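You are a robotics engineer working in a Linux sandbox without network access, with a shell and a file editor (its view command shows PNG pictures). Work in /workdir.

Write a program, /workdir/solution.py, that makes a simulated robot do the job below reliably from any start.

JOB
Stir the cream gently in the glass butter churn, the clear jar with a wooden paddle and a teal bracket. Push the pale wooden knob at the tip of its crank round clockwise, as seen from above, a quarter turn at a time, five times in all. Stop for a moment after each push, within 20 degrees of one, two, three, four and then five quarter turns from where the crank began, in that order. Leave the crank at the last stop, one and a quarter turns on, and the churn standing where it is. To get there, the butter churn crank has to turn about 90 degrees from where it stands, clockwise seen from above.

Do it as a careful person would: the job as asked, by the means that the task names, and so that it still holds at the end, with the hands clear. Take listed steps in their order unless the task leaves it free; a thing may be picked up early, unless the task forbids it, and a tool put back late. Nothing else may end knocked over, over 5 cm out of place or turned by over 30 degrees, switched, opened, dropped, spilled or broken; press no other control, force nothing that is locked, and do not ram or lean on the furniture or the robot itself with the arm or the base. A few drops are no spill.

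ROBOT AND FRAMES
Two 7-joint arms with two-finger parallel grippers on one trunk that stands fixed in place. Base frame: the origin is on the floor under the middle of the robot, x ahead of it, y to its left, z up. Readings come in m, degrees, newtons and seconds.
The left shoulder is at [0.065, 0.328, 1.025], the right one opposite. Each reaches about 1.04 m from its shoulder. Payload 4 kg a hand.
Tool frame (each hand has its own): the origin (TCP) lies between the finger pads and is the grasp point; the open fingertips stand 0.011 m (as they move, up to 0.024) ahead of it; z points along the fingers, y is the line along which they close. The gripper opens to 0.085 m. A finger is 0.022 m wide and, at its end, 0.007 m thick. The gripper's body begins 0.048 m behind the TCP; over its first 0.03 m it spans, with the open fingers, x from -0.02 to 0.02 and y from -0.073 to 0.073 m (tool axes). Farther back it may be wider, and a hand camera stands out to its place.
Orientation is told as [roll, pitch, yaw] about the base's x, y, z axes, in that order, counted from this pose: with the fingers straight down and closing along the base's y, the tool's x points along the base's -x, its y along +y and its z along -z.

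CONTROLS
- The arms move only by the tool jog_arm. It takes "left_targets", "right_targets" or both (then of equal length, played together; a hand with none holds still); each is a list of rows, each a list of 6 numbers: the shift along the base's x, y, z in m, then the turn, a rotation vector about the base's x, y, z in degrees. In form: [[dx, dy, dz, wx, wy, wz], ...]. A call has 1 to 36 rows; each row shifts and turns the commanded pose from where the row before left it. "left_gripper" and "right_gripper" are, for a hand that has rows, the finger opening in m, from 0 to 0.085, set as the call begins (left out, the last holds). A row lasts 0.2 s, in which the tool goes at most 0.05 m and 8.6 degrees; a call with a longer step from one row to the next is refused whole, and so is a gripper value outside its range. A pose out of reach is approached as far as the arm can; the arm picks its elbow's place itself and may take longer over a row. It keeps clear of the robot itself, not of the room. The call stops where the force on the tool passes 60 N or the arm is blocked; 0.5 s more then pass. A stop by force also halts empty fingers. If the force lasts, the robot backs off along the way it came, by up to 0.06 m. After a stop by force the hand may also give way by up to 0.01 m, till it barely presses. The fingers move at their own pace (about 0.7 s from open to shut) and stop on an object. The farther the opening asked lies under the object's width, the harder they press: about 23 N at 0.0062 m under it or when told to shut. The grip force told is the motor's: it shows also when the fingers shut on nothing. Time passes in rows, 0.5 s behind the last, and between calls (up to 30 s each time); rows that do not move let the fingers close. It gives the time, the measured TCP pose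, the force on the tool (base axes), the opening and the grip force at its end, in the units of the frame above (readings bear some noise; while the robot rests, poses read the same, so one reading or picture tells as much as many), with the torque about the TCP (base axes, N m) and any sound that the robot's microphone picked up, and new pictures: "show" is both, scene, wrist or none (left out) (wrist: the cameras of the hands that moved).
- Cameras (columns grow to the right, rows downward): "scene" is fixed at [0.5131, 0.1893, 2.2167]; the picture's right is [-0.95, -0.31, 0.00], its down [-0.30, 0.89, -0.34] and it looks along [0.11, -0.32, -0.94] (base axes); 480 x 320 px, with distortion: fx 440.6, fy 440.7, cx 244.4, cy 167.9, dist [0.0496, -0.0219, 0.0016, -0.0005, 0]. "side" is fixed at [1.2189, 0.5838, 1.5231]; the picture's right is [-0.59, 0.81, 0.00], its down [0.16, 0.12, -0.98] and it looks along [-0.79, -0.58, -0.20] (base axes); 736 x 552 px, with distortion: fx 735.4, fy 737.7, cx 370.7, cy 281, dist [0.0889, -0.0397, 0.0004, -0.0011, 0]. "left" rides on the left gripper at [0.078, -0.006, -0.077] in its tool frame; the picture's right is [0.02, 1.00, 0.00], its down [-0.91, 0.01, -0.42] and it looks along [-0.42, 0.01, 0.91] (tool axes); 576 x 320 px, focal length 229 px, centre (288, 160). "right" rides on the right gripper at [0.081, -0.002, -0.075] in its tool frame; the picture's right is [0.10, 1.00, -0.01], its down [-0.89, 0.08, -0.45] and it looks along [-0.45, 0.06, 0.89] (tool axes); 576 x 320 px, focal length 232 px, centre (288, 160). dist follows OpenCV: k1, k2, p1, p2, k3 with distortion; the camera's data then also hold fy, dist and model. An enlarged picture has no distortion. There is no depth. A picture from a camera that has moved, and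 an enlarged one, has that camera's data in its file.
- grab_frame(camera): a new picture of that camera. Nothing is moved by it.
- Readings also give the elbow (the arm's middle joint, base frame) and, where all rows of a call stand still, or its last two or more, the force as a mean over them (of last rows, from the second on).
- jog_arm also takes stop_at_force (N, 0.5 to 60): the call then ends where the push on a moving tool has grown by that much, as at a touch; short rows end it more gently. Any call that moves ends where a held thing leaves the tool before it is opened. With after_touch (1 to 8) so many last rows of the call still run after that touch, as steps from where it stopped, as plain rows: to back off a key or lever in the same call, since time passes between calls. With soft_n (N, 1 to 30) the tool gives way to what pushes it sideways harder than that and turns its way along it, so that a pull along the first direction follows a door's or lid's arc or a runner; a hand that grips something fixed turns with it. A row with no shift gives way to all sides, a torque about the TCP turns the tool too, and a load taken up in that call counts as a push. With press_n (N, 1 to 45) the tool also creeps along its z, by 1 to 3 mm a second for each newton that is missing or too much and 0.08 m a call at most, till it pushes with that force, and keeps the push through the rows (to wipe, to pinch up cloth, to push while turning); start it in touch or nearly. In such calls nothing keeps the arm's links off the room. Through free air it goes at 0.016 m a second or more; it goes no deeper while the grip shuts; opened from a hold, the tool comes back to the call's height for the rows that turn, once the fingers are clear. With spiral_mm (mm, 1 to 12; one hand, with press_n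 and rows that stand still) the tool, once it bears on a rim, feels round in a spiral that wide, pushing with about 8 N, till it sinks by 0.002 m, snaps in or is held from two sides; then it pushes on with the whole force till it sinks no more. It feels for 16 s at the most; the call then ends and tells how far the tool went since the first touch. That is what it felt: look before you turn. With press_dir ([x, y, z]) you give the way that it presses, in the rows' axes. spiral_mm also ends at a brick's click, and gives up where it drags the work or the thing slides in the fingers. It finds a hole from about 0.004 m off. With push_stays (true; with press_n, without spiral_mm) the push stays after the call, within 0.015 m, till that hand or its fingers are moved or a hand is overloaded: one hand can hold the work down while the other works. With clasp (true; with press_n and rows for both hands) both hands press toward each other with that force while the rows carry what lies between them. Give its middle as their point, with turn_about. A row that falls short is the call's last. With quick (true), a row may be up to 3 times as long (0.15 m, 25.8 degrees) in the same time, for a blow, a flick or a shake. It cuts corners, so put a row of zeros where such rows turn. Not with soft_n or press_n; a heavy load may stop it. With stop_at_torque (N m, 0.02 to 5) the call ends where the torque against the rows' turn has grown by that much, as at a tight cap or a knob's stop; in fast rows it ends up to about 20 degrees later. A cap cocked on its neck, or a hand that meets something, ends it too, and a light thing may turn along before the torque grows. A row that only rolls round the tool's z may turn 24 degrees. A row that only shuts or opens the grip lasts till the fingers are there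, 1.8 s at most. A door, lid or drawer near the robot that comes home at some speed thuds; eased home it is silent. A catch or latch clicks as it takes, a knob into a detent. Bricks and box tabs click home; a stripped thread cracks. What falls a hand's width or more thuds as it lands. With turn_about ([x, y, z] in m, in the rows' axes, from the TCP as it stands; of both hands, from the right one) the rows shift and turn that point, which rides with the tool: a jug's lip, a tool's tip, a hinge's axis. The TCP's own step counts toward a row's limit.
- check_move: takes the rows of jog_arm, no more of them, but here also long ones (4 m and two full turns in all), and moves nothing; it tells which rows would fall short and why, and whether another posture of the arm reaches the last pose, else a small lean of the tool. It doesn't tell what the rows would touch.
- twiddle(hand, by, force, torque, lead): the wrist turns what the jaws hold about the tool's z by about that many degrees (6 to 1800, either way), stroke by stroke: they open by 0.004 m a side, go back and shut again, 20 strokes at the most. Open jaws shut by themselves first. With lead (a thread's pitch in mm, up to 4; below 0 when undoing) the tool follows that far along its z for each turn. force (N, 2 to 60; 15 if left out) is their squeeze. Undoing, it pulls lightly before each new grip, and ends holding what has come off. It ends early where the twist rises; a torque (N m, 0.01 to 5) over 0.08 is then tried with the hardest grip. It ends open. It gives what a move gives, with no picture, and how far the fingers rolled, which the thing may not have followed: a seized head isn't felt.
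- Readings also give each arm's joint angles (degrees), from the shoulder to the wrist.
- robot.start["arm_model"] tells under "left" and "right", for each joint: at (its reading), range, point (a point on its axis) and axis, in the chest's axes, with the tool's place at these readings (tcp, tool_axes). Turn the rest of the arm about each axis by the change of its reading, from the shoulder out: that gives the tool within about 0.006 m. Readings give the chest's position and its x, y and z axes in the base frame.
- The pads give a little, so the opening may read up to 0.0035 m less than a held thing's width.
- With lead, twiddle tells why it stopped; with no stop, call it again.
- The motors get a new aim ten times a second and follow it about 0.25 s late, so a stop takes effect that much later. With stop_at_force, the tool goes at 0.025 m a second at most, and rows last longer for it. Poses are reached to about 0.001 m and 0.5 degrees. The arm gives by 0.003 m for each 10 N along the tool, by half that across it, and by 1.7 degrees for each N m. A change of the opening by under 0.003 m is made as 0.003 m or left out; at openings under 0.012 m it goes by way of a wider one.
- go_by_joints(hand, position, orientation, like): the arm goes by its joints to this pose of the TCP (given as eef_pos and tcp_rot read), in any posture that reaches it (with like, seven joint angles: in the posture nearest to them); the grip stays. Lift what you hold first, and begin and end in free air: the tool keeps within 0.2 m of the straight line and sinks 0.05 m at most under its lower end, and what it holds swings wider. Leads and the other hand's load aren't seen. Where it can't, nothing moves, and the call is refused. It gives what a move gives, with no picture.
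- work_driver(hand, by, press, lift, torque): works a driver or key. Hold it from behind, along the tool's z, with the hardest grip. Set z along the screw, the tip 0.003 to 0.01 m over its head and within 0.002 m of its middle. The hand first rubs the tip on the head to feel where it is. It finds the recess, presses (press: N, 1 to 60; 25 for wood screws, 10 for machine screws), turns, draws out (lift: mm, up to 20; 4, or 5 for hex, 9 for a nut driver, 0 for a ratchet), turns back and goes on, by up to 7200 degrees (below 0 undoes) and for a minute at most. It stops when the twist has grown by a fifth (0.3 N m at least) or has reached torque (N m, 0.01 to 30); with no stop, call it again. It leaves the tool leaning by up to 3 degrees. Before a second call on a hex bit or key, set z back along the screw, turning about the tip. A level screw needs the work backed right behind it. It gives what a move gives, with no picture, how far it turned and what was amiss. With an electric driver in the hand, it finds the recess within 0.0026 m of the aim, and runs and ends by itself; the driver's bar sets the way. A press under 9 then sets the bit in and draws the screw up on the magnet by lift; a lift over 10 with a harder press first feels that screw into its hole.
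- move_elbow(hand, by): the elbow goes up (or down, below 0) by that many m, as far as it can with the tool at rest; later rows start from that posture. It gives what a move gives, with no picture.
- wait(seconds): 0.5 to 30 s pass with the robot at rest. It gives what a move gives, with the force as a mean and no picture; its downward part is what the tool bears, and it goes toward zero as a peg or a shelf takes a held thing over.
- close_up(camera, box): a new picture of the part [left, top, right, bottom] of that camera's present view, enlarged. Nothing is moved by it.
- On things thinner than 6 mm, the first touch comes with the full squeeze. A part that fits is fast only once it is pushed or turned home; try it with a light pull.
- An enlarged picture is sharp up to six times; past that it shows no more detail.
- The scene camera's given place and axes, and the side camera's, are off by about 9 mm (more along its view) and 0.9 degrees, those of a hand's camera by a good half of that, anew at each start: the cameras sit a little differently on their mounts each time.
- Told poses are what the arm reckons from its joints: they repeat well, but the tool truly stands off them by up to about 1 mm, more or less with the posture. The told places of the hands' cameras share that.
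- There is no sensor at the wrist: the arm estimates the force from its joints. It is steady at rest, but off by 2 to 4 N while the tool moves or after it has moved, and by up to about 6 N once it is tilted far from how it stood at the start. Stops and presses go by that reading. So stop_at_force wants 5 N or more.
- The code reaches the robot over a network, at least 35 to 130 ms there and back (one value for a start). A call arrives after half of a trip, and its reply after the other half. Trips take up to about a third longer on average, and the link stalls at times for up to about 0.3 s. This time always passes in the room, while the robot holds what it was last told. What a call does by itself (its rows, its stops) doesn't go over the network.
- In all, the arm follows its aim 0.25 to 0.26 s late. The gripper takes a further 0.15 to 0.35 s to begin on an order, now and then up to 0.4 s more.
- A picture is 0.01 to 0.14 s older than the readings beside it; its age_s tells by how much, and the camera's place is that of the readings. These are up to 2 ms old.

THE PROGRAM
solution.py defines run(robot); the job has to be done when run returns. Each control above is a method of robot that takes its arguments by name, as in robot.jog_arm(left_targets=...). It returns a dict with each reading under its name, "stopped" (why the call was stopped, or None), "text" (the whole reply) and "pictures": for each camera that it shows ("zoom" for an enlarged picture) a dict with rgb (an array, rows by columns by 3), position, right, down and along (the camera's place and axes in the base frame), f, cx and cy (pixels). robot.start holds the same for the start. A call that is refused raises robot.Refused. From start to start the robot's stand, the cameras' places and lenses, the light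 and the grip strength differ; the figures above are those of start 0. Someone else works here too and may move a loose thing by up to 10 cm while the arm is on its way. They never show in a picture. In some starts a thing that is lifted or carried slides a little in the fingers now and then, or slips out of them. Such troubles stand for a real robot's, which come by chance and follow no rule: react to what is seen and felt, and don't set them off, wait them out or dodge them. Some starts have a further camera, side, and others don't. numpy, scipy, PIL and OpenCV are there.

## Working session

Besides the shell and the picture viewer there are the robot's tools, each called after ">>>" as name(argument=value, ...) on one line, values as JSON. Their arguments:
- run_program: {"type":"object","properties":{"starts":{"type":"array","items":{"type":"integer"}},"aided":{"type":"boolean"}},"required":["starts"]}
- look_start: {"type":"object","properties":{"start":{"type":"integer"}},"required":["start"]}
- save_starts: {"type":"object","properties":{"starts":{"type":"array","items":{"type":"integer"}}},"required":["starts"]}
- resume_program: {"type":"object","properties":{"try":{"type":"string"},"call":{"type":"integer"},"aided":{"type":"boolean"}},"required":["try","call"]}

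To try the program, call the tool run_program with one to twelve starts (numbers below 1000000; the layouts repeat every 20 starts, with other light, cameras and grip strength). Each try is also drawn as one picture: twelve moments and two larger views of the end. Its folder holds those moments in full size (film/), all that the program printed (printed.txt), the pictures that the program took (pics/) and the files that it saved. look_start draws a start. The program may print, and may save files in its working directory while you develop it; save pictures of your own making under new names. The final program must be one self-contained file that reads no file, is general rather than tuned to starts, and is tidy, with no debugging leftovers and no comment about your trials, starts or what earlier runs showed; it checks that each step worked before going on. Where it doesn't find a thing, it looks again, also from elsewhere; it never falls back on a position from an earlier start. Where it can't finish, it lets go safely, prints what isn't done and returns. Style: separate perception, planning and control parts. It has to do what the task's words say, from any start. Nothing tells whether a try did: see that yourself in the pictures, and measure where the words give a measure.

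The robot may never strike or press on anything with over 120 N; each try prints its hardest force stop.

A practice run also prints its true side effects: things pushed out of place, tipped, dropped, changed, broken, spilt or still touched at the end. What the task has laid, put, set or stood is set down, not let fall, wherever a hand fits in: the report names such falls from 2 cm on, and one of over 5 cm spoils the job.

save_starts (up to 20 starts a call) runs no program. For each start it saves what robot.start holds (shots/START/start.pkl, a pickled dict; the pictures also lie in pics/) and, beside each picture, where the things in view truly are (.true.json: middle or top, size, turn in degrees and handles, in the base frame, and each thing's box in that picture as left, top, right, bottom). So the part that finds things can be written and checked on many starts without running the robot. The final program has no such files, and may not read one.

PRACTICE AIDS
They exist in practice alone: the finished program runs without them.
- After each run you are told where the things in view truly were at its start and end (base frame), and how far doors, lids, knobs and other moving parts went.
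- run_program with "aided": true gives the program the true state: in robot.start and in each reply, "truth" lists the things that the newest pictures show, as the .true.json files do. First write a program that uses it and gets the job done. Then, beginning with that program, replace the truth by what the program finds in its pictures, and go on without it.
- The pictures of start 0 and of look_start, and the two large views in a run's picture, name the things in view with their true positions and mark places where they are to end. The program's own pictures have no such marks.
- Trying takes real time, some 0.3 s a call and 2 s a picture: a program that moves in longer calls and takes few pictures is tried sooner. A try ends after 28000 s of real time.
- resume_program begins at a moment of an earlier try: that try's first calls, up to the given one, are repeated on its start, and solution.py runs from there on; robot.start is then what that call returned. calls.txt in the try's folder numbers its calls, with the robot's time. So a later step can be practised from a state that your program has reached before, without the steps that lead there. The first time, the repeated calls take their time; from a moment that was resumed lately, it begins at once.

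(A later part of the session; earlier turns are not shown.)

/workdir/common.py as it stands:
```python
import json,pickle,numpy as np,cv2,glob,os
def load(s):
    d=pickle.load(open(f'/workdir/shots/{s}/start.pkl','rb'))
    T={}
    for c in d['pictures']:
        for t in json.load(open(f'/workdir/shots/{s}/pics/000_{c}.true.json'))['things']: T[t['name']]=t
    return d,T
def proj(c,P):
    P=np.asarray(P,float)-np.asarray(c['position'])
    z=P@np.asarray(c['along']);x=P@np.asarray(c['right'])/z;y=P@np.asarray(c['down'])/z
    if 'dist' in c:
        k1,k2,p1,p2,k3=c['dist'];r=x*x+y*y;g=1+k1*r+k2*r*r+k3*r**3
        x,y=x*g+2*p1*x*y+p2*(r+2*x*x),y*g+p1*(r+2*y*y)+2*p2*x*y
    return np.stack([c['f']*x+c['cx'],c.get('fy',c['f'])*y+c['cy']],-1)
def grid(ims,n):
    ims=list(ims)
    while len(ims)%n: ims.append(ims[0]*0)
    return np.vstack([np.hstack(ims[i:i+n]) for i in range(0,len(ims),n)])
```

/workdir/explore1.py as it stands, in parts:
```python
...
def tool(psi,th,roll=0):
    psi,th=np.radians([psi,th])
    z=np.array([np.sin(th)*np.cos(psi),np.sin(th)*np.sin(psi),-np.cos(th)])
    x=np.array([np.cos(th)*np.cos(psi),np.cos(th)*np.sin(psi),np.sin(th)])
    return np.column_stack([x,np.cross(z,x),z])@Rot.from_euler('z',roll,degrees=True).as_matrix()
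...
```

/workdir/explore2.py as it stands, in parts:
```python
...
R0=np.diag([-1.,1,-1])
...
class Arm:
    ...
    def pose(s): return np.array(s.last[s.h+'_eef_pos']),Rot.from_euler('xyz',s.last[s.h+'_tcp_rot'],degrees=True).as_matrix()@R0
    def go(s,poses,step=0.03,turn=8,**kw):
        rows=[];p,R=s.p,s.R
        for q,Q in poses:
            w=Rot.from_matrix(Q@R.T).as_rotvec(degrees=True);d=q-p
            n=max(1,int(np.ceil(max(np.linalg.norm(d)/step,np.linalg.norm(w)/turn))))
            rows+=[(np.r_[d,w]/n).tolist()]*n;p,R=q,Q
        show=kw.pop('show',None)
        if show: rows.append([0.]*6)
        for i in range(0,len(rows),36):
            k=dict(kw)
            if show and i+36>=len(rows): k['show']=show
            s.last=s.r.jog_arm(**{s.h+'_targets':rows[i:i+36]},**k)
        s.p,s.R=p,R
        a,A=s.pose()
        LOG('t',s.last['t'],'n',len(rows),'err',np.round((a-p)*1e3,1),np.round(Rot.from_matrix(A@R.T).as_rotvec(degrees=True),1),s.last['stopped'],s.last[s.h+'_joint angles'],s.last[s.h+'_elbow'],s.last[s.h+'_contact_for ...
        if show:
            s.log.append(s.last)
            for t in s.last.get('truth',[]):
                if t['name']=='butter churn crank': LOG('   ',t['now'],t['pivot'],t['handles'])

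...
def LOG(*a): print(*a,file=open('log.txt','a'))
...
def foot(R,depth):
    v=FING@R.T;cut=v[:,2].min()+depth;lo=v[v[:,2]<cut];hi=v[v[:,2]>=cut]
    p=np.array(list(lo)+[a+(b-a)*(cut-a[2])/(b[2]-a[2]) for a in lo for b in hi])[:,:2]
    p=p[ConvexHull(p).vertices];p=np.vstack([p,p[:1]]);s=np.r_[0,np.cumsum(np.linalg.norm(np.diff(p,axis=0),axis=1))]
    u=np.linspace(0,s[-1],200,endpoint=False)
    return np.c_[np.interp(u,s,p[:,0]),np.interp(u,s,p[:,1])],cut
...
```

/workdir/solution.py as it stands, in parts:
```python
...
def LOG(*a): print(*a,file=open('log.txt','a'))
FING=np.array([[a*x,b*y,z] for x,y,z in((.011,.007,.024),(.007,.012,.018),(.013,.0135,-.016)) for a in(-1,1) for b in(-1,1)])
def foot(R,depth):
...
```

```bash
cd /workdir; for s in 9 13 25; do echo == $s; grep -v '^   ' runs/005_start$s/log.txt | head -13 | cut -c1-190; done
```

```text
== 9
t 2.3 n 8 err [ 0.1 -0.4  0. ] [0.1 0.1 0.2] None [-86.8, -21.1, -39.3, 69.8, -35.1, 101.1, -148.2] [0.0442, 0.1751, 1.416] [0.4, -1.1, -0.2]
t 4.6 n 25 err [ -2.6   1.5 -35.6] [ 90.8   8.  -98.8] None [-115.9, -33.2, -29.5, 73.4, -61.2, 117.3, -175.4] [0.1559, 0.118, 1.3751] [0.8, -0.9, 1.5]
t 6.7 n 7 err [ -2.6   1.6 -35.1] [ 96.8  18.5 -91.9] None [-113.1, -40.0, -43.8, 79.6, -57.4, 93.1, -139.3] [0.1608, 0.075, 1.3438] [-0.2, -1.5, 0.2]
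t 8.8 n 7 err [ -3.3   2.2 -35.3] [113.    8.5 -72.1] None [-114.4, -39.2, -41.5, 91.4, -72.7, 90.9, -171.9] [0.1651, 0.0821, 1.348] [1.3, -1.1, 0.5]
t 10.5 n 7 err [ 12.3   1.8 -35.7] [ 1.297e+02 -1.000e-01 -1.135e+02] None [-135.8, -49.4, -32.3, 89.2, -88.7, 117.5, -175.4] [0.286, 0.1009, 1.2958] [1.1, -0.7, 0.8]
t 12.6 n 7 err [ 11.3   1.5 -35.5] [ 107.6    2.6 -134.6] None [-116.6, -35.6, -44.3, 79.6, -61.3, 100.7, -140.6] [0.1652, 0.1048, 1.364] [0.8, -1.1, 0.6]
t 14.0 n 4 err [ 11.5   2.4 -36. ] [  82.4    2.4 -151.4] None [-139.5, -34.9, -68.2, 66.3, -59.8, 102.8, -144.1] [0.241, 0.1629, 1.3669] [1.1, -0.5, 0.2]
t 15.9 n 1 err [ 11.7   2.1 -35.8] [  82.5    2.5 -151.3] None [-139.4, -34.9, -68.1, 66.4, -59.8, 102.7, -144.1] [0.24, 0.163, 1.367] [1.4, -0.5, -0.1]
t 18.4 n 9 err [ 12.    1.8 -35.6] [  82.5    2.3 -151.3] None [-136.1, -38.1, -66.6, 76.1, -60.7, 97.9, -139.1] [0.2437, 0.14, 1.352] [1.1, -1.0, 2.7]
t 24.3 n 26 err [ 11.6   1.8 -35.4] [  82.4    2.5 -151.3] None [-153.4, -42.7, -80.6, 56.1, -68.9, 99.0, -150.4] [0.3149, 0.1899, 1.33] [0.4, 0.4, 0.2]
t 25.6 n 3 err [ 11.6   1.8 -34.9] [  82.5    2.3 -151.3] None [-154.4, -42.3, -80.8, 56.6, -68.8, 99.1, -149.0] [0.315, 0.1959, 1.332] [1.8, -2.2, 0.0]
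t 26.8 n 3 err [ 11.6   1.4 -35.8] [  82.4    2.5 -151.3] None [-160.2, -39.9, -83.0, 44.8, -69.9, 104.5, -155.3] [0.314, 0.2271, 1.344] [2.1, -1.2, -0.4]
t 28.8 n 7 err [ 11.6   1.5 -35.4] [ 125.6    3.2 -118.1] None [-110.0, -37.8, -40.4, 90.4, -65.3, 91.1, -135.9] [0.1431, 0.0821, 1.3549] [1.8, -0.4, -0.7]
== 13
t 2.2 n 8 err [-0.4  0.1  0.7] [ 0.   0.1 -0. ] None [95.7, -27.3, 37.8, 71.5, 43.7, 106.3, 143.2] [0.0849, -0.5179, 1.4002] [-1.2, 2.6, -2.6]
t 7.8 n 25 err [ 0.5 -0.4  0.1] [ 0.1 -0.1 -0.1] None [74.8, 5.2, 56.1, 62.9, -10.3, 64.4, 6.6] [0.0789, -0.29, 1.443] [0.7, 1.7, -2.9]
t 9.8 n 7 err [ 0.5 -0.6 -0.3] [0.2 0.  0. ] None [61.7, 21.9, 61.6, 57.4, -36.1, 62.8, -25.9] [0.1451, -0.1909, 1.4129] [1.2, 2.4, -2.6]
t 11.8 n 7 err [ 0.8 -0.7  1.1] [ 0.1  0.  -0.2] None [64.9, 14.2, 51.3, 76.5, -32.2, 31.7, 23.3] [0.113, -0.236, 1.432] [2.3, 2.9, -2.9]
t 13.8 n 7 err [ 0.6 -1.2  0.5] [-0.1  0.1  0.1] None [52.5, 18.7, 42.8, 56.5, -23.7, 60.2, 57.9] [0.1499, -0.2238, 1.4219] [-0.5, 2.4, -2.8]
t 15.8 n 7 err [ 1.1 -0.9 -0.1] [-0.1  0.2 -0.2] None [50.7, 23.8, 50.9, 43.2, -30.3, 80.7, 12.5] [0.176, -0.2001, 1.408] [0.6, 1.5, -2.5]
t 17.8 n 7 err [ 0.9 -0.6  0.6] [-0.  -0.1 -0.2] None [60.5, 29.9, 49.9, 58.2, -33.6, 41.3, 12.3] [0.1719, -0.148, 1.387] [0.9, 1.6, -4.0]
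t 19.4 n 1 err [ 0.9 -0.7  0.5] [-0.  -0.1 -0.2] None [60.5, 29.9, 49.9, 58.2, -33.6, 41.2, 12.4] [0.1719, -0.148, 1.387] [0.9, 1.7, -3.7]
t 21.8 n 9 err [ 0.7 -0.8  0.3] [ 0.  -0.2 -0.2] None [62.0, 29.6, 48.4, 67.1, -35.8, 33.1, 16.5] [0.166, -0.1461, 1.388] [0.9, 3.0, -3.2]
t 28.5 n 27 err [ 0.3 -0.3  0.3] [-0.  -0.2 -0.3] None [42.5, 38.0, 41.0, 50.1, -44.5, 41.1, 23.6] [0.2578, -0.1581, 1.3539] [0.8, 2.7, -1.9]
t 30.7 n 4 err [ 0.3 -1.2  0.8] [-0.  -0.1 -0.3] None [42.6, 39.4, 41.5, 47.5, -44.0, 42.1, 21.5] [0.2639, -0.152, 1.3471] [1.1, 2.7, -3.2]
t 32.0 n 3 err [ 0.9 -1.6  0.4] [-0.1 -0.  -0.2] None [39.5, 41.0, 42.9, 35.4, -42.2, 51.1, 15.3] [0.28, -0.1582, 1.3398] [0.7, 3.6, -2.0]
t 34.3 n 8 err [ 0.8 -1.3  0.7] [0.1 0.  0.1] None [58.5, 17.4, 49.9, 60.1, -25.2, 61.3, 14.4] [0.135, -0.2229, 1.425] [2.1, 1.5, -1.7]
== 25
t 3.5 n 9 err [-0.6  0.2 -0.4] [-0.  -0.1 -0.1] None [95.5, 23.1, 147.6, 72.0, -36.5, 103.5, -144.5] [0.0611, -0.1609, 1.4101] [0.3, 0.3, -0.5]
t 5.7 n 25 err [ -37.9 -144.1   54.4] [-82.1 -18.   79.3] None [72.8, 39.0, 154.2, 82.7, -62.0, 117.5, -175.3] [0.156, -0.0798, 1.3501] [0.2, -1.8, -0.8]
t 6.4 n 7 err [-126.4 -189.2  103.2] [-105.8  -31.9  115.7] None [72.7, 39.0, 153.9, 82.9, -62.0, 117.3, -175.1] [0.156, -0.0798, 1.3501] [-1.2, -0.7, -0.3]
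t 8.4 n 7 err [-126.7 -189.1  103.5] [-139.3  -40.2   66.1] None [92.9, 45.9, 165.3, 110.5, -72.3, 90.5, -128.5] [0.0618, -0.0259, 1.3169] [-0.5, -1.3, -0.4]
t 10.4 n 7 err [-126.7 -188.9  103.4] [-127.   -42.6   86.8] None [100.9, 41.3, 168.2, 110.1, -67.6, 88.2, -80.1] [0.0252, -0.0528, 1.34] [-0.4, -0.6, -0.2]
t 12.3 n 7 err [-126.2 -189.   103.2] [-102.6  -21.6  120.4] None [94.6, 38.5, 160.1, 89.1, -49.1, 100.0, -134.7] [0.0569, -0.0661, 1.353] [-0.2, 0.4, -1.0]
t 13.9 n 5 err [-126.6 -188.4  102.3] [-82.5 -11.3 136. ] None [87.0, 45.6, 143.5, 82.2, -50.7, 102.6, -145.8] [0.0929, -0.0279, 1.316] [-1.0, -2.4, -0.4]
t 15.9 n 1 err [-126.7 -188.4  102.4] [-82.6 -11.4 135.9] None [87.0, 45.6, 143.5, 82.3, -50.7, 102.5, -145.8] [0.093, -0.0279, 1.317] [-1.1, -2.3, -0.4]
t 18.2 n 9 err [-126.5 -188.9  102.5] [-82.7 -11.4 136. ] None [88.2, 49.6, 143.2, 91.6, -51.8, 98.1, -142.2] [0.087, -0.0081, 1.295] [-0.5, -2.8, 0.3]
t 24.2 n 27 err [-126.3 -188.6  102.8] [-82.5 -11.5 136. ] None [75.5, 49.4, 129.0, 78.9, -59.1, 96.2, -150.7] [0.156, -0.0219, 1.2951] [-1.0, -0.8, -0.6]
t 25.4 n 3 err [-127.2 -188.6  102.8] [-82.6 -11.4 135.9] None [77.0, 50.0, 129.8, 79.0, -58.9, 96.6, -151.8] [0.1489, -0.0162, 1.2919] [0.2, -1.0, -1.7]
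t 26.5 n 3 err [-126.7 -188.7  103. ] [-82.5 -11.3 136. ] None [74.7, 45.6, 129.2, 69.1, -57.5, 101.0, -155.9] [0.1552, -0.0411, 1.3161] [0.9, 1.1, -2.1]
t 28.5 n 7 err [-127.  -188.7  102.7] [-116.6  -28.7  105.4] None [95.9, 41.2, 163.6, 98.1, -55.2, 95.6, -131.5] [0.049, -0.051, 1.3399] [-1.6, -0.1, -0.5]
```

```bash
cd /workdir; cat > t7.py <<'E'
from common import *
from collections import defaultdict
for h in ('right','left'):
    G=defaultdict(list)
    for s in range(40):
        d,T=load(s);G[tuple(int(x) for x in np.round(np.array(d[h+'_joint angles'])/30))].append((s,d[h+'_joint angles'],d[h+'_elbow'],d[h+'_eef_pos'][0],d[h+'_tcp_rot']))
    for k,v in sorted(G.items()): print(h,[x[0] for x in v],v[0][1:])
E
python t7.py; head -5 runs/005_start25/calls.txt | cut -c1-300; python - <<'E'
import pickle
L=pickle.load(open('/workdir/runs/005_start25/log.pkl','rb'));print(L[1]['text'][:900]);print(L[1].keys())
E
```

```text
right [1, 19] ([-107.7, -17.3, -80.8, 89.9, -17.1, 92.9, -153.6], [0.0901, -0.2019, 1.4251], 0.3734, [0.0, 0.0, 0.0])
right [18, 21, 25, 36] ([39.1, 24.8, 66.7, 72.0, -23.0, 96.8, -157.6], [0.2069, -0.222, 1.4041], 0.4989, [0.1, -0.2, -0.1])
right [26] ([79.7, 20.9, 111.0, 92.9, -19.5, 94.6, -149.0], [0.102, -0.179, 1.4161], 0.3739, [0.0, 0.0, 0.0])
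right [4, 5, 24] ([112.6, -37.2, 63.7, 92.7, 33.9, 103.2, 134.3], [0.1641, -0.557, 1.363], 0.3737, [0.0, -0.1, 0.0])
right [0, 2, 3, 6, 7, 8, 9, 10, 11, 12, 13, 14, 15, 16, 17, 20, 22, 23, 27, 28, 29, 30, 31, 32, 33, 34, 35, 37, 38, 39] ([116.8, -42.0, 60.0, 92.7, 37.4, 107.4, 128.2], [0.193, -0.574, 1.3409], 0.3732, [0.0, 0.0, 0.0])
left [9, 18, 19, 26, 29, 32, 35] ([-109.5, -21.7, -76.6, 90.0, -21.2, 95.0, -148.1], [0.104, 0.1751, 1.4141], 0.3732, [0.0, 0.0, 0.0])
left [24] ([-66.4, 31.4, -107.0, 89.8, 30.3, 98.9, 141.9], [0.133, 0.5321, 1.3871], 0.3736, [0.0, 0.0, 0.0])
left [1] ([-70.0, 25.8, -102.2, 89.8, 25.3, 95.4, 149.1], [0.1082, 0.5011, 1.4061], 0.3736, [0.0, 0.0, 0.0])
left [0, 2, 3, 4, 5, 6, 7, 8, 10, 11, 12, 13, 14, 15, 16, 17, 20, 21, 22, 23, 25, 27, 28, 30, 31, 33, 34, 36, 37, 38, 39] ([109.1, -33.3, 66.5, 92.8, 30.8, 100.2, 139.5], [0.1429, 0.541, 1.3799], 0.3742, [0.0, -0.1, 0.0])
1 3.5 s jog_arm
2 5.7 s jog_arm
3 6.4 s jog_arm
4 8.4 s jog_arm
5 10.4 s jog_arm
t: 5.7
left_eef_pos: [0.3741, 0.3353, 1.1292]
left_tcp_rot: [-0.1, -0.1, 0.0]
left_contact_force: [-1.3, 1.0, 0.6]
left_torque: [-0.21, -0.22, 0.07]
left_grip_width: 0.0851
left_grasp_force: 0.0
left_joint angles: [108.7, -32.8, 66.9, 92.8, 30.4, 99.8, 140.1]
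left_elbow: [0.1398, 0.538, 1.3819]
right_eef_pos: [0.4142, -0.2785, 1.3054]
right_tcp_rot: [29.6, -21.3, -49.3]
right_contact_force: [0.2, -1.8, -0.8]
right_torque: [-0.02, 0.1, 0.35]
right_grip_width: 0.0851
right_grasp_force: 0.0
right_joint angles: [72.8, 39.0, 154.2, 82.7, -62.0, 117.5, -175.3]
right_elbow: [0.156, -0.0798, 1.3501]
right hand out of reach, approached as far as the arm can: row 8 (row 8: joint 6, 7 at its end (1 is at the shoulder); short by 0.009 m and 6.0 degrees)
right joints allow a turn about the tool's z of: [0.0, -360.0]
chest position: [-0.0001, -0.0002, 1.0249]
chest axes: [[1.0, 0.0, 0.0], [0.0, 1.0, 0
dict_keys(['stopped', 'text', 't', 'left_eef_pos', 'left_tcp_rot', 'left_contact_force', 'left_torque', 'left_grip_width', 'left_grasp_force', 'left_joint angles', 'left_elbow', 'right_eef_pos', 'right_tcp_rot', 'right_contact_force', 'right_torque', 'right_grip_width', 'right_grasp_force', 'right_joint angles', 'right_elbow', 'right hand out of reach, approached as far as the arm can', "right joints allow a turn about the tool's z of", 'chest position', 'chest axes', 'truth', 'pictures'])
```

```bash
cd /workdir; python - <<'E'
from common import *
cv2.imwrite('pics/a.png',grid([cv2.resize(load(s)[0]['pictures']['side']['rgb'][...,::-1],(552,414),interpolation=cv2.INTER_AREA) for s in (1,19,18,25,9,29)],3))
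E
```

```text
(no output)
```

View /workdir/pics/a.png

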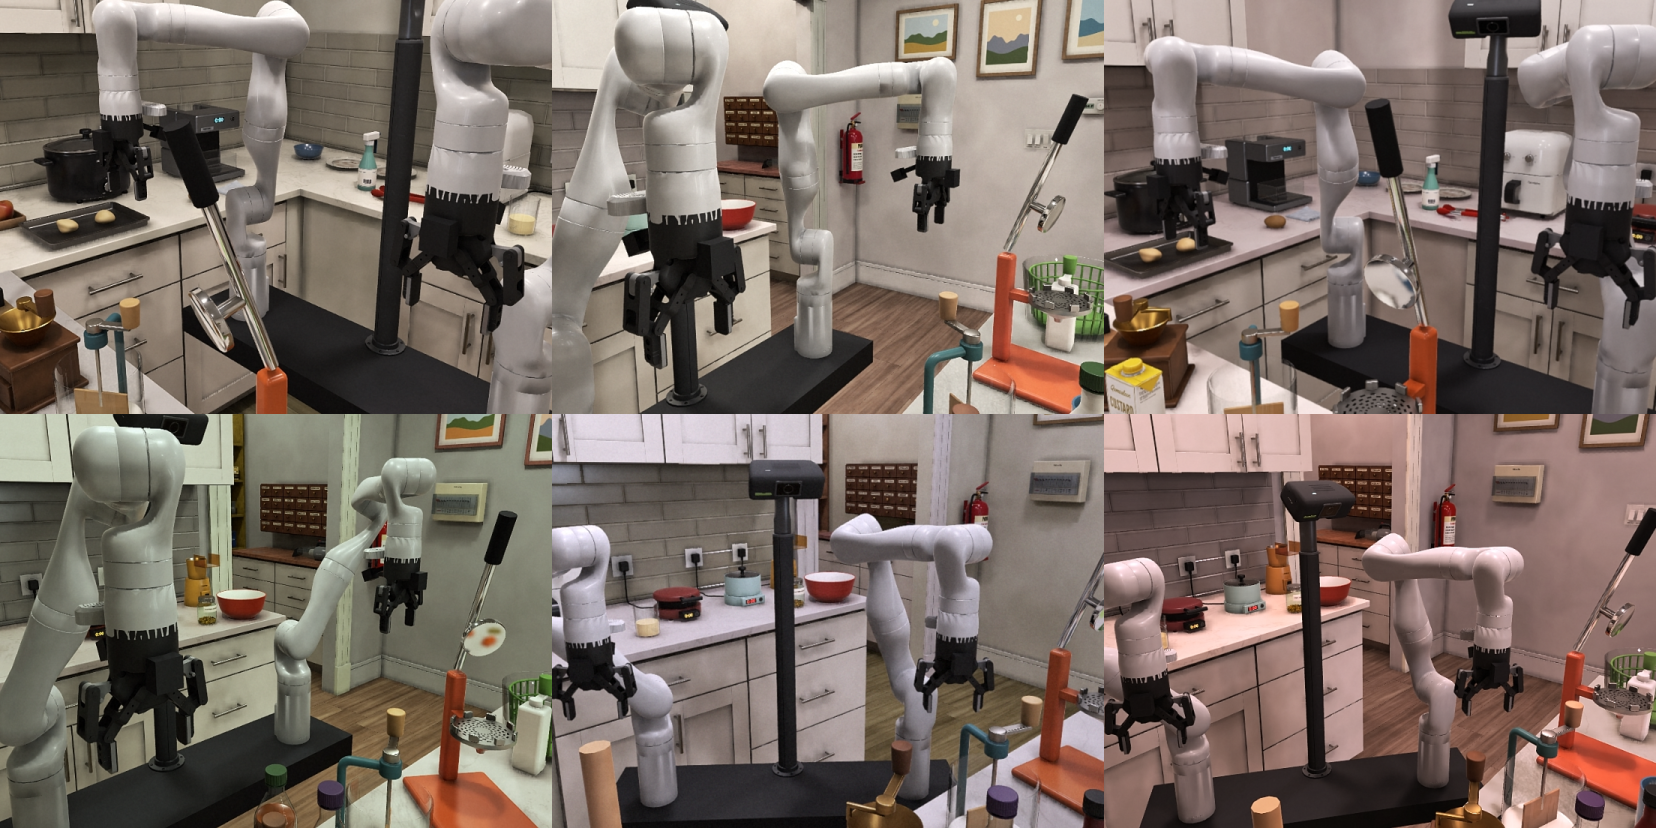

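```bash
cd /workdir; cat > t8.py <<'E'
from common import *
from scipy.spatial.transform import Rotation as Rot
from scipy.optimize import least_squares
from explore1 import tool
def fk(m,q):
    R=np.eye(3);t=np.zeros(3);pts=[]
    for p,a,d in zip(m['point'],m['axis'],np.array(q)-m['at']):
        p=np.array(p);pts.append(R@p+t);r=Rot.from_rotvec(np.array(a)*d,degrees=True).as_matrix();t=t+R@(p-r@p);R=R@r
    return R@m['tcp']+t+[0,0,1.025],R@np.array(m['tool_axes']).T,np.array(pts)+[0,0,1.025]
def ik(m,p,R,q0):
    def f(q):
        a,A,_=fk(m,q);return np.r_[(a-p)*1e3,Rot.from_matrix(A@R.T).as_rotvec(degrees=True)*5,(q-q0)*0.01]
    return least_squares(f,np.array(q0,float)).x
for s,h in ((0,'right'),(1,'right'),(18,'right'),(26,'right'),(9,'left'),(0,'left'),(24,'left'),(1,'left')):
    d,T=load(s);m=d['arm_model'][h];sg=1 if h=='left' else -1
    p1=np.array([0.42,sg*0.30,1.30]);q1=ik(m,p1,tool(0,25,180),m['at'])
    p2=np.array([0.47,sg*0.25,1.35]);q2=ik(m,p2,tool(-sg*11,35,0),[0,10,0,70,0,60,0])
    path=np.array([fk(m,q1+(q2-q1)*u)[0] for u in np.linspace(0,1,11)])
    print(s,h,q1.round(),q2.round(),path.min(0).round(2),path.max(0).round(2),fk(m,q2)[2][3].round(2))
E
python t8.py
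```

```text
0 right [114. -29.  47.  72.  48. 109. 135.] [ 5. -4. -5. 64. -1. 85.  1.] [ 0.37 -0.3   1.3 ] [ 0.47 -0.24  1.36] [ 0.03 -0.34  1.44]
1 right [ -89.  -21.  -52.   70.  -31.   99. -156.] [ 5. -4. -5. 64. -1. 85.  1.] [ 0.41 -0.3   1.3 ] [ 0.47 -0.25  1.35] [ 0.03 -0.34  1.44]
18 right [  45.   -9.   28.   72.   11.   92. -193.] [ 5. -4. -5. 64. -1. 85.  1.] [ 0.42 -0.3   1.3 ] [ 0.47 -0.25  1.35] [ 0.03 -0.34  1.44]
26 right [  94.   23.  136.   72.  -33.  102. -152.] [ 5. -4. -5. 64. -1. 85.  1.] [ 0.42 -0.32  1.23] [ 0.5  -0.25  1.35] [ 0.03 -0.34  1.44]
9 left [ -93.  -22.  -52.   70.  -34.  101. -153.] [ 5. -4. -5. 64. -1. 85.  1.] [0.4  0.25 1.3 ] [0.47 0.3  1.36] [0.03 0.34 1.44]
0 left [104. -24.  49.  72.  40. 104. 142.] [ 5. -4. -5. 64. -1. 85.  1.] [0.39 0.25 1.3 ] [0.47 0.3  1.36] [0.03 0.34 1.44]
24 left [ -72.   22. -123.   70.   38.  101.  145.] [ 5. -4. -5. 64. -1. 85.  1.] [0.42 0.23 1.25] [0.47 0.3  1.35] [0.03 0.34 1.44]
1 left [ -78.   20. -122.   70.   34.   99.  149.] [ 5. -4. -5. 64. -1. 85.  1.] [0.42 0.24 1.25] [0.47 0.3  1.35] [0.03 0.34 1.44]
```

```bash
cd /workdir; python - <<'E'
s=open('explore2.py').read()
s=s.replace("        s.p,s.R=p,R\n        a,A=s.pose()\n","        s.p,s.R=a,A=s.pose()\n        assert np.linalg.norm(a-p)<0.02,s.last['text']\n")
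head=s[:s.index("    p0=A.p\n")]+'''    p0=A.p
    A.go([(p0+[0,0,0.06],A.R),(np.array([0.42,0.3*sg,1.31]),tool(0,28,180))])
    R=tool(-11*sg,38)
    A.last=robot.go_by_joints(hand=h,position=[0.47,0.25*sg,1.35],orientation=Rot.from_matrix(R@R0).as_euler('xyz',degrees=True).tolist(),like=[0,10,0,70,0,60,0]);A.p,A.R=A.pose()
    LOG(A.last['t'],A.last[h+'_joint angles'],A.p)
    rk=0.012*sc;top=P[2]+0.046*sc
    def at(a,gap=0):
        t=np.array([np.sin(a),-np.cos(a)]);d=pts@t;w=np.exp((d-d.max())/0.004);s=w@pts/w.sum()
        n=np.array([-t[1],t[0]]);lat=(pts-s)@n;ok=abs(lat)<rk
        reach=((pts-s)@t)[ok]+np.sqrt(rk**2-lat[ok]**2)
        return np.r_[P[:2]+r*np.array([np.cos(a),np.sin(a)])-t*(reach.max()+gap)-s,top-cut]
'''
open('head3.txt','w').write(head)
open('solution.py','w').write(head+'''
    D=[]
    for k,th in enumerate((30,45,58)):
        R=tool(psi,th);dep=min(0.022,0.03*np.cos(np.radians(th)));pts,cut=foot(R,dep)
        A.go([(at(a0,0.018)+0.06*Z,R)],**{h+'_gripper':0.0})
        A.go([(at(a0,0.018),R)],step=0.01)
        for j in range(18):
            aa=a0-np.radians(np.linspace(20*j,20*j+20,6))
            A.go([(at(a),R) for a in aa],step=0.006)
            t=[t for t in A.last['truth'] if t['name']=='butter churn crank'][0]
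            D.append((th,A.p,A.R,t,a0,r))
            print(round((np.degrees(aa[-1])-psi)%360),round(t['now']+360*k+20*j+20,1),end=' | ')
        print(t['pivot']-P)
        A.go([(at(a0,0.018),R)],step=0.005)
        A.go([(A.p+0.06*Z,R)])
    pickle.dump(D,open('log.pkl','wb'))
''')
E
```

```text
(no output)
```

>>> run_program(starts=[25,1], aided=true)

```text
start 25: the program ran to its end; ended at 127 s after 68 calls; force stops 0; side effects: none; picture: runs/006_start25/film.png
truly, at the start (base frame, m): butter churn crank middle [0.621, -0.028, 1.008], turned to 0.0 degrees (shut 0.0, open 360.0); spice mill crank middle [0.63, -0.285, 1.049], turned to 0.0 degrees (shut 0.0, open 360.0); nutcracker lever middle [0.593, -0.54, 1.099], turned to -95.0 degrees (shut -95.0, open 8.0); spice mill middle [0.614, -0.33, 0.952], turned 71.0 degrees; bottle of maple syrup middle [0.548, -0.183, 0.97], turned 179.0 degrees; bottle of ginger ale middle [0.668, -0.212, 0.991], turned -125.0 degrees; salad spinner crank middle [0.646, 0.432, 1.036], turned to 0.0 degrees (shut 0.0, open 360.0); citrus press lever middle [0.629, 0.188, 1.252], turned to -70.0 degrees (shut -70.0, open 8.0); lid middle [0.769, -0.248, 0.943], turned 144.0 degrees; citrus press middle [0.644, 0.178, 0.991], turned 56.0 degrees; salad spinner middle [0.644, 0.511, 0.945], turned 91.0 degrees; jar of peppercorns middle [0.769, -0.248, 0.913], turned 144.0 degrees; butter churn middle [0.629, -0.046, 0.968], turned 120.0 degrees; nutcracker middle [0.726, -0.537, 0.908], turned 91.0 degrees; salad spinner basket middle [0.644, 0.535, 0.93], turned to 0.0 degrees (shut 0.0, open 360.0); walnut middle [0.879, -0.302, 0.894], turned 2.0 degrees
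truly, at the end (base frame, m): butter churn crank middle [0.621, -0.028, 1.008], turned to -1080.4 degrees (shut 0.0, open 360.0); citrus press lever middle [0.629, 0.188, 1.252], turned to -70.0 degrees (shut -70.0, open 8.0); butter churn middle [0.629, -0.046, 0.968], turned 120.0 degrees; bottle of maple syrup middle [0.548, -0.183, 0.97], turned 179.0 degrees; spice mill crank middle [0.63, -0.285, 1.049], turned to 0.0 degrees (shut 0.0, open 360.0); bottle of ginger ale middle [0.668, -0.212, 0.991], turned -125.0 degrees; salad spinner crank middle [0.646, 0.432, 1.036], turned to 0.0 degrees (shut 0.0, open 360.0); citrus press middle [0.644, 0.178, 0.991], turned 56.0 degrees; salad spinner middle [0.644, 0.511, 0.945], turned 91.0 degrees; lid middle [0.769, -0.248, 0.943], turned 144.0 degrees; cream jug middle [0.847, 0.057, 0.93], turned 167.0 degrees; salad spinner basket middle [0.644, 0.535, 0.93], turned to 0.0 degrees (shut 0.0, open 360.0); spice mill middle [0.614, -0.33, 0.952], turned 71.0 degrees; jar of peppercorns middle [0.769, -0.248, 0.913], turned 144.0 degrees
truly, parts that move: butter churn crank turns from 0 (shut) to 360 (open) degrees: 0 at the start, -1080.4 to 0 on the way, -1080.4 at the end; spice mill crank turns from 0 (shut) to 360 (open) degrees: 0 at the start, 0 to 0 on the way, 0 at the end; nutcracker lever turns from -95 (shut) to 8 (open) degrees: -95 at the start, -95 to -95 on the way, -95 at the end; salad spinner crank turns from 0 (shut) to 360 (open) degrees: 0 at the start, 0 to 0 on the way, 0 at the end; citrus press lever turns from -70 (shut) to 8 (open) degrees: -70 at the start, -70 to -70 on the way, -70 at the end; salad spinner basket turns from 0 (shut) to 360 (open) degrees: 0 at the start, 0 to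 0 on the way, 0 at the end; kitchen scale tare button slides from 0 (shut) to 2 (open) mm: -0 at the start, -0 to -0 on the way, -0 at the end
73 -2.1 | 53 1.0 | 33 -1.1 | 13 -2.2 | 353 -1.8 | 333 1.9 | 313 4.0 | 293 3.2 | 273 0.0 | 253 2.3 | 233 3.7 | 213 1.3 | 193 -2.7 | 173 -3.4 | 153 -1.5 | 133 -0.4 | 113 -0.9 | 93 -2.4 | [0. 0. 0.]
73 -1.2 | 53 0.4 | 33 -0.6 | 13 -1.9 | 353 -1.8 | 333 4.3 | 313 7.0 | 293 5.2 | 273 1.5 | 253 3.0 | 233 6.4 | 213 4.6 | 193 -2.7 | 173 -2.7 | 153 -2.5 | 133 -1.1 | 113 -1.1 | 93 -2.0 | [0. 0. 0.]
73 1.1 | 53 1.7 | 33 1.4 | 13 -1.4 | 353 0.5 | 333 7.2 | 313 8.7 | 293 7.5 | 273 1.7 | 253 5.0 | 233 6.4 | 213 7.7 | 193 -2.0 | 173 -4.8 | 153 -1.3 | 133 0.1 | 113 -0.7 | 93 -0.4 | [0. 0. 0.]

start 1: the program ran to its end; ended at 131 s after 68 calls; force stops 0; side effects: none; picture: runs/006_start1/film.png
truly, at the start (base frame, m): butter churn crank middle [0.598, -0.035, 0.99], turned to 0.0 degrees (shut 0.0, open 360.0); nutcracker lever middle [0.556, -0.53, 1.08], turned to -95.0 degrees (shut -95.0, open 8.0); citrus press lever middle [0.619, 0.215, 1.231], turned to -70.0 degrees (shut -70.0, open 8.0); spice mill crank middle [0.622, -0.194, 1.031], turned to 0.0 degrees (shut 0.0, open 360.0); salad spinner crank middle [0.656, 0.425, 1.017], turned to -0.0 degrees (shut 0.0, open 360.0); spice mill middle [0.624, -0.241, 0.935], turned 93.0 degrees; citrus press middle [0.635, 0.211, 0.974], turned 76.0 degrees; spice mill drawer middle [0.643, -0.24, 0.889], slid to 0.0 (shut 0.0, open 0.066); salad spinner middle [0.658, 0.503, 0.928], turned 88.0 degrees; salad spinner basket middle [0.658, 0.526, 0.913], turned to -0.0 degrees (shut 0.0, open 360.0); butter churn middle [0.607, -0.053, 0.95], turned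 124.0 degrees; lid middle [0.765, -0.296, 0.926], turned 80.0 degrees; nutcracker middle [0.687, -0.534, 0.892], turned 88.0 degrees
truly, at the end (base frame, m): butter churn crank middle [0.598, -0.035, 0.99], turned to -1081.0 degrees (shut 0.0, open 360.0); spice mill crank middle [0.622, -0.194, 1.031], turned to 0.0 degrees (shut 0.0, open 360.0); butter churn middle [0.607, -0.053, 0.95], turned 124.0 degrees; citrus press lever middle [0.619, 0.215, 1.231], turned to -70.0 degrees (shut -70.0, open 8.0); salad spinner crank middle [0.656, 0.425, 1.017], turned to -0.0 degrees (shut 0.0, open 360.0); spice mill middle [0.624, -0.241, 0.935], turned 93.0 degrees; bottle of hot sauce middle [0.787, -0.097, 0.933], turned -26.0 degrees; citrus press middle [0.635, 0.211, 0.974], turned 76.0 degrees; spice mill drawer middle [0.643, -0.24, 0.889], slid to 0.0 (shut 0.0, open 0.066); cream jug middle [0.787, 0.046, 0.907], turned -141.0 degrees; bottle of ginger ale middle [0.774, -0.211, 0.974], turned -164.0 degrees; salad spinner middle [0.658, 0.503, 0.928], turned 88.0 degrees; salad spinner basket middle [0.658, 0.526, 0.913], turned to -0.0 degrees (shut 0.0, open 360.0); lid middle [0.765, -0.296, 0.926], turned 80.0 degrees; jar of peppercorns middle [0.765, -0.296, 0.896], turned 80.0 degrees
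truly, parts that move: butter churn crank turns from 0 (shut) to 360 (open) degrees: 0 at the start, -1081 to 0 on the way, -1081 at the end; nutcracker lever turns from -95 (shut) to 8 (open) degrees: -95 at the start, -95 to -95 on the way, -95 at the end; citrus press lever turns from -70 (shut) to 8 (open) degrees: -70 at the start, -70 to -70 on the way, -70 at the end; spice mill crank turns from 0 (shut) to 360 (open) degrees: 0 at the start, 0 to 0 on the way, 0 at the end; salad spinner crank turns from 0 (shut) to 360 (open) degrees: -0 at the start, -0 to -0 on the way, -0 at the end; spice mill drawer slides from 0 (shut) to 66 (open) mm: 0 at the start, 0 to 0 on the way, 0 at the end; salad spinner basket turns from 0 (shut) to 360 (open) degrees: -0 at the start, -0 to -0 on the way, -0 at the end
77 -2.2 | 57 0.3 | 37 -0.4 | 17 -0.8 | 357 -2.3 | 337 0.5 | 317 4.5 | 297 3.3 | 277 0.8 | 257 1.4 | 237 3.5 | 217 2.6 | 197 -1.2 | 177 -2.2 | 157 -1.4 | 137 -0.2 | 117 0.0 | 97 -2.2 | [0. 0. 0.]
77 -2.1 | 57 -0.4 | 37 -0.7 | 17 -0.9 | 357 -1.5 | 337 1.4 | 317 7.2 | 297 4.6 | 277 2.4 | 257 3.0 | 237 5.2 | 217 5.1 | 197 0.2 | 177 -1.9 | 157 -1.6 | 137 -0.6 | 117 -0.8 | 97 -1.6 | [0. 0. 0.]
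77 -0.9 | 57 -0.7 | 37 0.0 | 17 -1.0 | 357 -1.7 | 337 5.6 | 317 6.6 | 297 4.9 | 277 2.4 | 257 3.1 | 237 6.3 | 217 7.3 | 197 0.7 | 177 -2.5 | 157 -1.6 | 137 0.6 | 117 -0.8 | 97 -1.0 | [0. 0. 0.]
```

```bash
cd /workdir; cat > t9.py <<'E'
from common import *
from scipy.spatial import ConvexHull
from scipy.optimize import least_squares
D=pickle.load(open('runs/006_start25/log.pkl','rb'))+pickle.load(open('runs/006_start1/log.pkl','rb'))
def foot(v,cut):
    lo=v[v[:,2]<cut];hi=v[v[:,2]>=cut]
    p=np.array(list(lo)+[a+(b-a)*(cut-a[2])/(b[2]-a[2]) for a in lo for b in hi])[:,:2]
    return p[ConvexHull(p).vertices]
x0=np.array([12,46,11,6,24,7,12,18,13.])
def f(x):
    rk,top,px,py,pz,bx,by,bz,uy=x
    F=np.array([[a*x_,b*y,z] for x_,y,z in((px,py,pz),(bx,by,bz),(px,py,-13),(bx,uy,-13)) for a in(-1,1) for b in(-1,1)])
    o=[]
    for th,p,R,t,a0,r in D:
        sc=r/0.055;a=a0+np.radians(t['now']);K=np.array(t['pivot'])+r*np.array([np.cos(a),np.sin(a),0])
        poly=foot(F@R.T+(p-K)*1e3,top*sc)
        o.append(-cv2.pointPolygonTest(poly.astype(np.float32),(0,0),True)-rk*sc)
    return np.r_[o,(x-x0)*[.3,.1,1,.3,3,.3,.3,.3,.3]]
s=least_squares(f,x0,diff_step=1e-3);print(s.x.round(1),s.fun[:-9].std());np.set_printoptions(linewidth=200);print(s.fun[:-9].reshape(6,18).round(1))
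E
python t9.py
python - <<'E'
head=open('head3.txt').read()
head=head.replace("((.011,.007,.024),(.007,.012,.018),(.013,.0135,-.016))","((.011,.006,.024),(.007,.012,.018),(.011,.006,-.013),(.007,.013,-.013))")
open('solution.py','w').write(head+'''
    rng=np.random.default_rng(int(P[0]*1e4))
    def view(T,dt,ro,x,z):
        R=tool(psi,T+dt);return P-R@[x,0,z]+rng.normal(0,0.005,3),tool(psi,T+dt,ro)
    V=((0,0,-.015,.28),(0,45,-.04,.17),(15,0,-.085,.14),(0,-45,-.04,.17),(-10,0,.0,.19))
    for T in range(35,70,5):
        if max(np.linalg.norm(p-0.31*R[:,2]-S) for p,R in [view(T,*v) for v in V])<0.69: break
    for v in V: A.go([view(T,*v)],show='wrist')
    for th in range(30,70,3):
        R=tool(psi,th);dep=min(0.022,0.03*np.cos(np.radians(th)));pts,cut=foot(R,dep)
        if max(np.linalg.norm(at(a,0.012)+0.04*Z-0.31*R[:,2]-S) for a in np.arange(0,6.3,0.2))<0.722: break
    res=[]
    for k in range(5):
        aa=a0-np.radians(np.linspace(90*k,90*k+90,25))
        A.go([(at(aa[0],0.012)+0.04*Z,R)],**({'show':'wrist'} if k<4 else {}))
        A.go([(A.p,A.R)],**{h+'_gripper':0.0})
        A.go([(at(aa[0],0.012),R)],step=0.005,stop_at_force=8)
        A.go([(at(a),R) for a in aa],step=0.006)
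        A.go([(at(aa[-1],0.012),R)],step=0.004)
        A.go([(A.p+0.04*Z,R)],step=0.015)
        A.go([view(T,0,0,-.025,.175)],show='wrist',**{h+'_gripper':0.085})
        res+=[(round(t['now']+90*k+90,1),int(np.abs((t['pivot']-P)*1e3).max())) for t in A.last['truth'] if t['name']=='butter churn crank']
    print(h,T,th,res)
    pickle.dump([dict(x) for x in A.log],open('log.pkl','wb'))
''')
E
cp solution.py explore4.py
```

```text
[13.3 44.8 11.2  4.9 24.1  6.  12.7 16.5 14.1] 0.5943975556729931
[[-0.1 -0.1 -0.2 -0.2 -0.2  0.2 -0.7 -0.2 -0.1  0.1  0.4  0.7  0.4  0.3  0.5  0.6  0.3  0.4]
 [-0.1  0.3 -0.5 -0.6 -0.3 -0.6 -0.9 -0.9 -0.5 -0.3 -0.   0.1  0.6  1.1  0.7  1.2  0.3  0.5]
 [-1.2 -1.2 -1.2 -0.9 -0.9 -1.3 -0.8 -1.4  0.2 -0.2  1.   0.3  1.6  1.7  0.9  0.9  0.  -0.1]
 [-0.2 -0.3 -0.4 -0.3 -0.4 -0.1 -0.3 -0.2 -0.2 -0.6  0.1  0.1  0.2 -0.   0.1 -0.4  0.   0. ]
 [ 0.1 -0.1 -0.5 -0.5 -0.5 -0.3 -0.6 -0.4 -0.1 -0.1  0.7 -0.6 -0.1 -0.  -0.1  0.1  0.   0.2]
 [ 0.6  0.3 -0.1 -0.7 -0.5  0.4  0.3  0.7  1.1  0.6  1.1  0.2  0.8  0.6 -0.4  0.1  0.3  0.7]]
```

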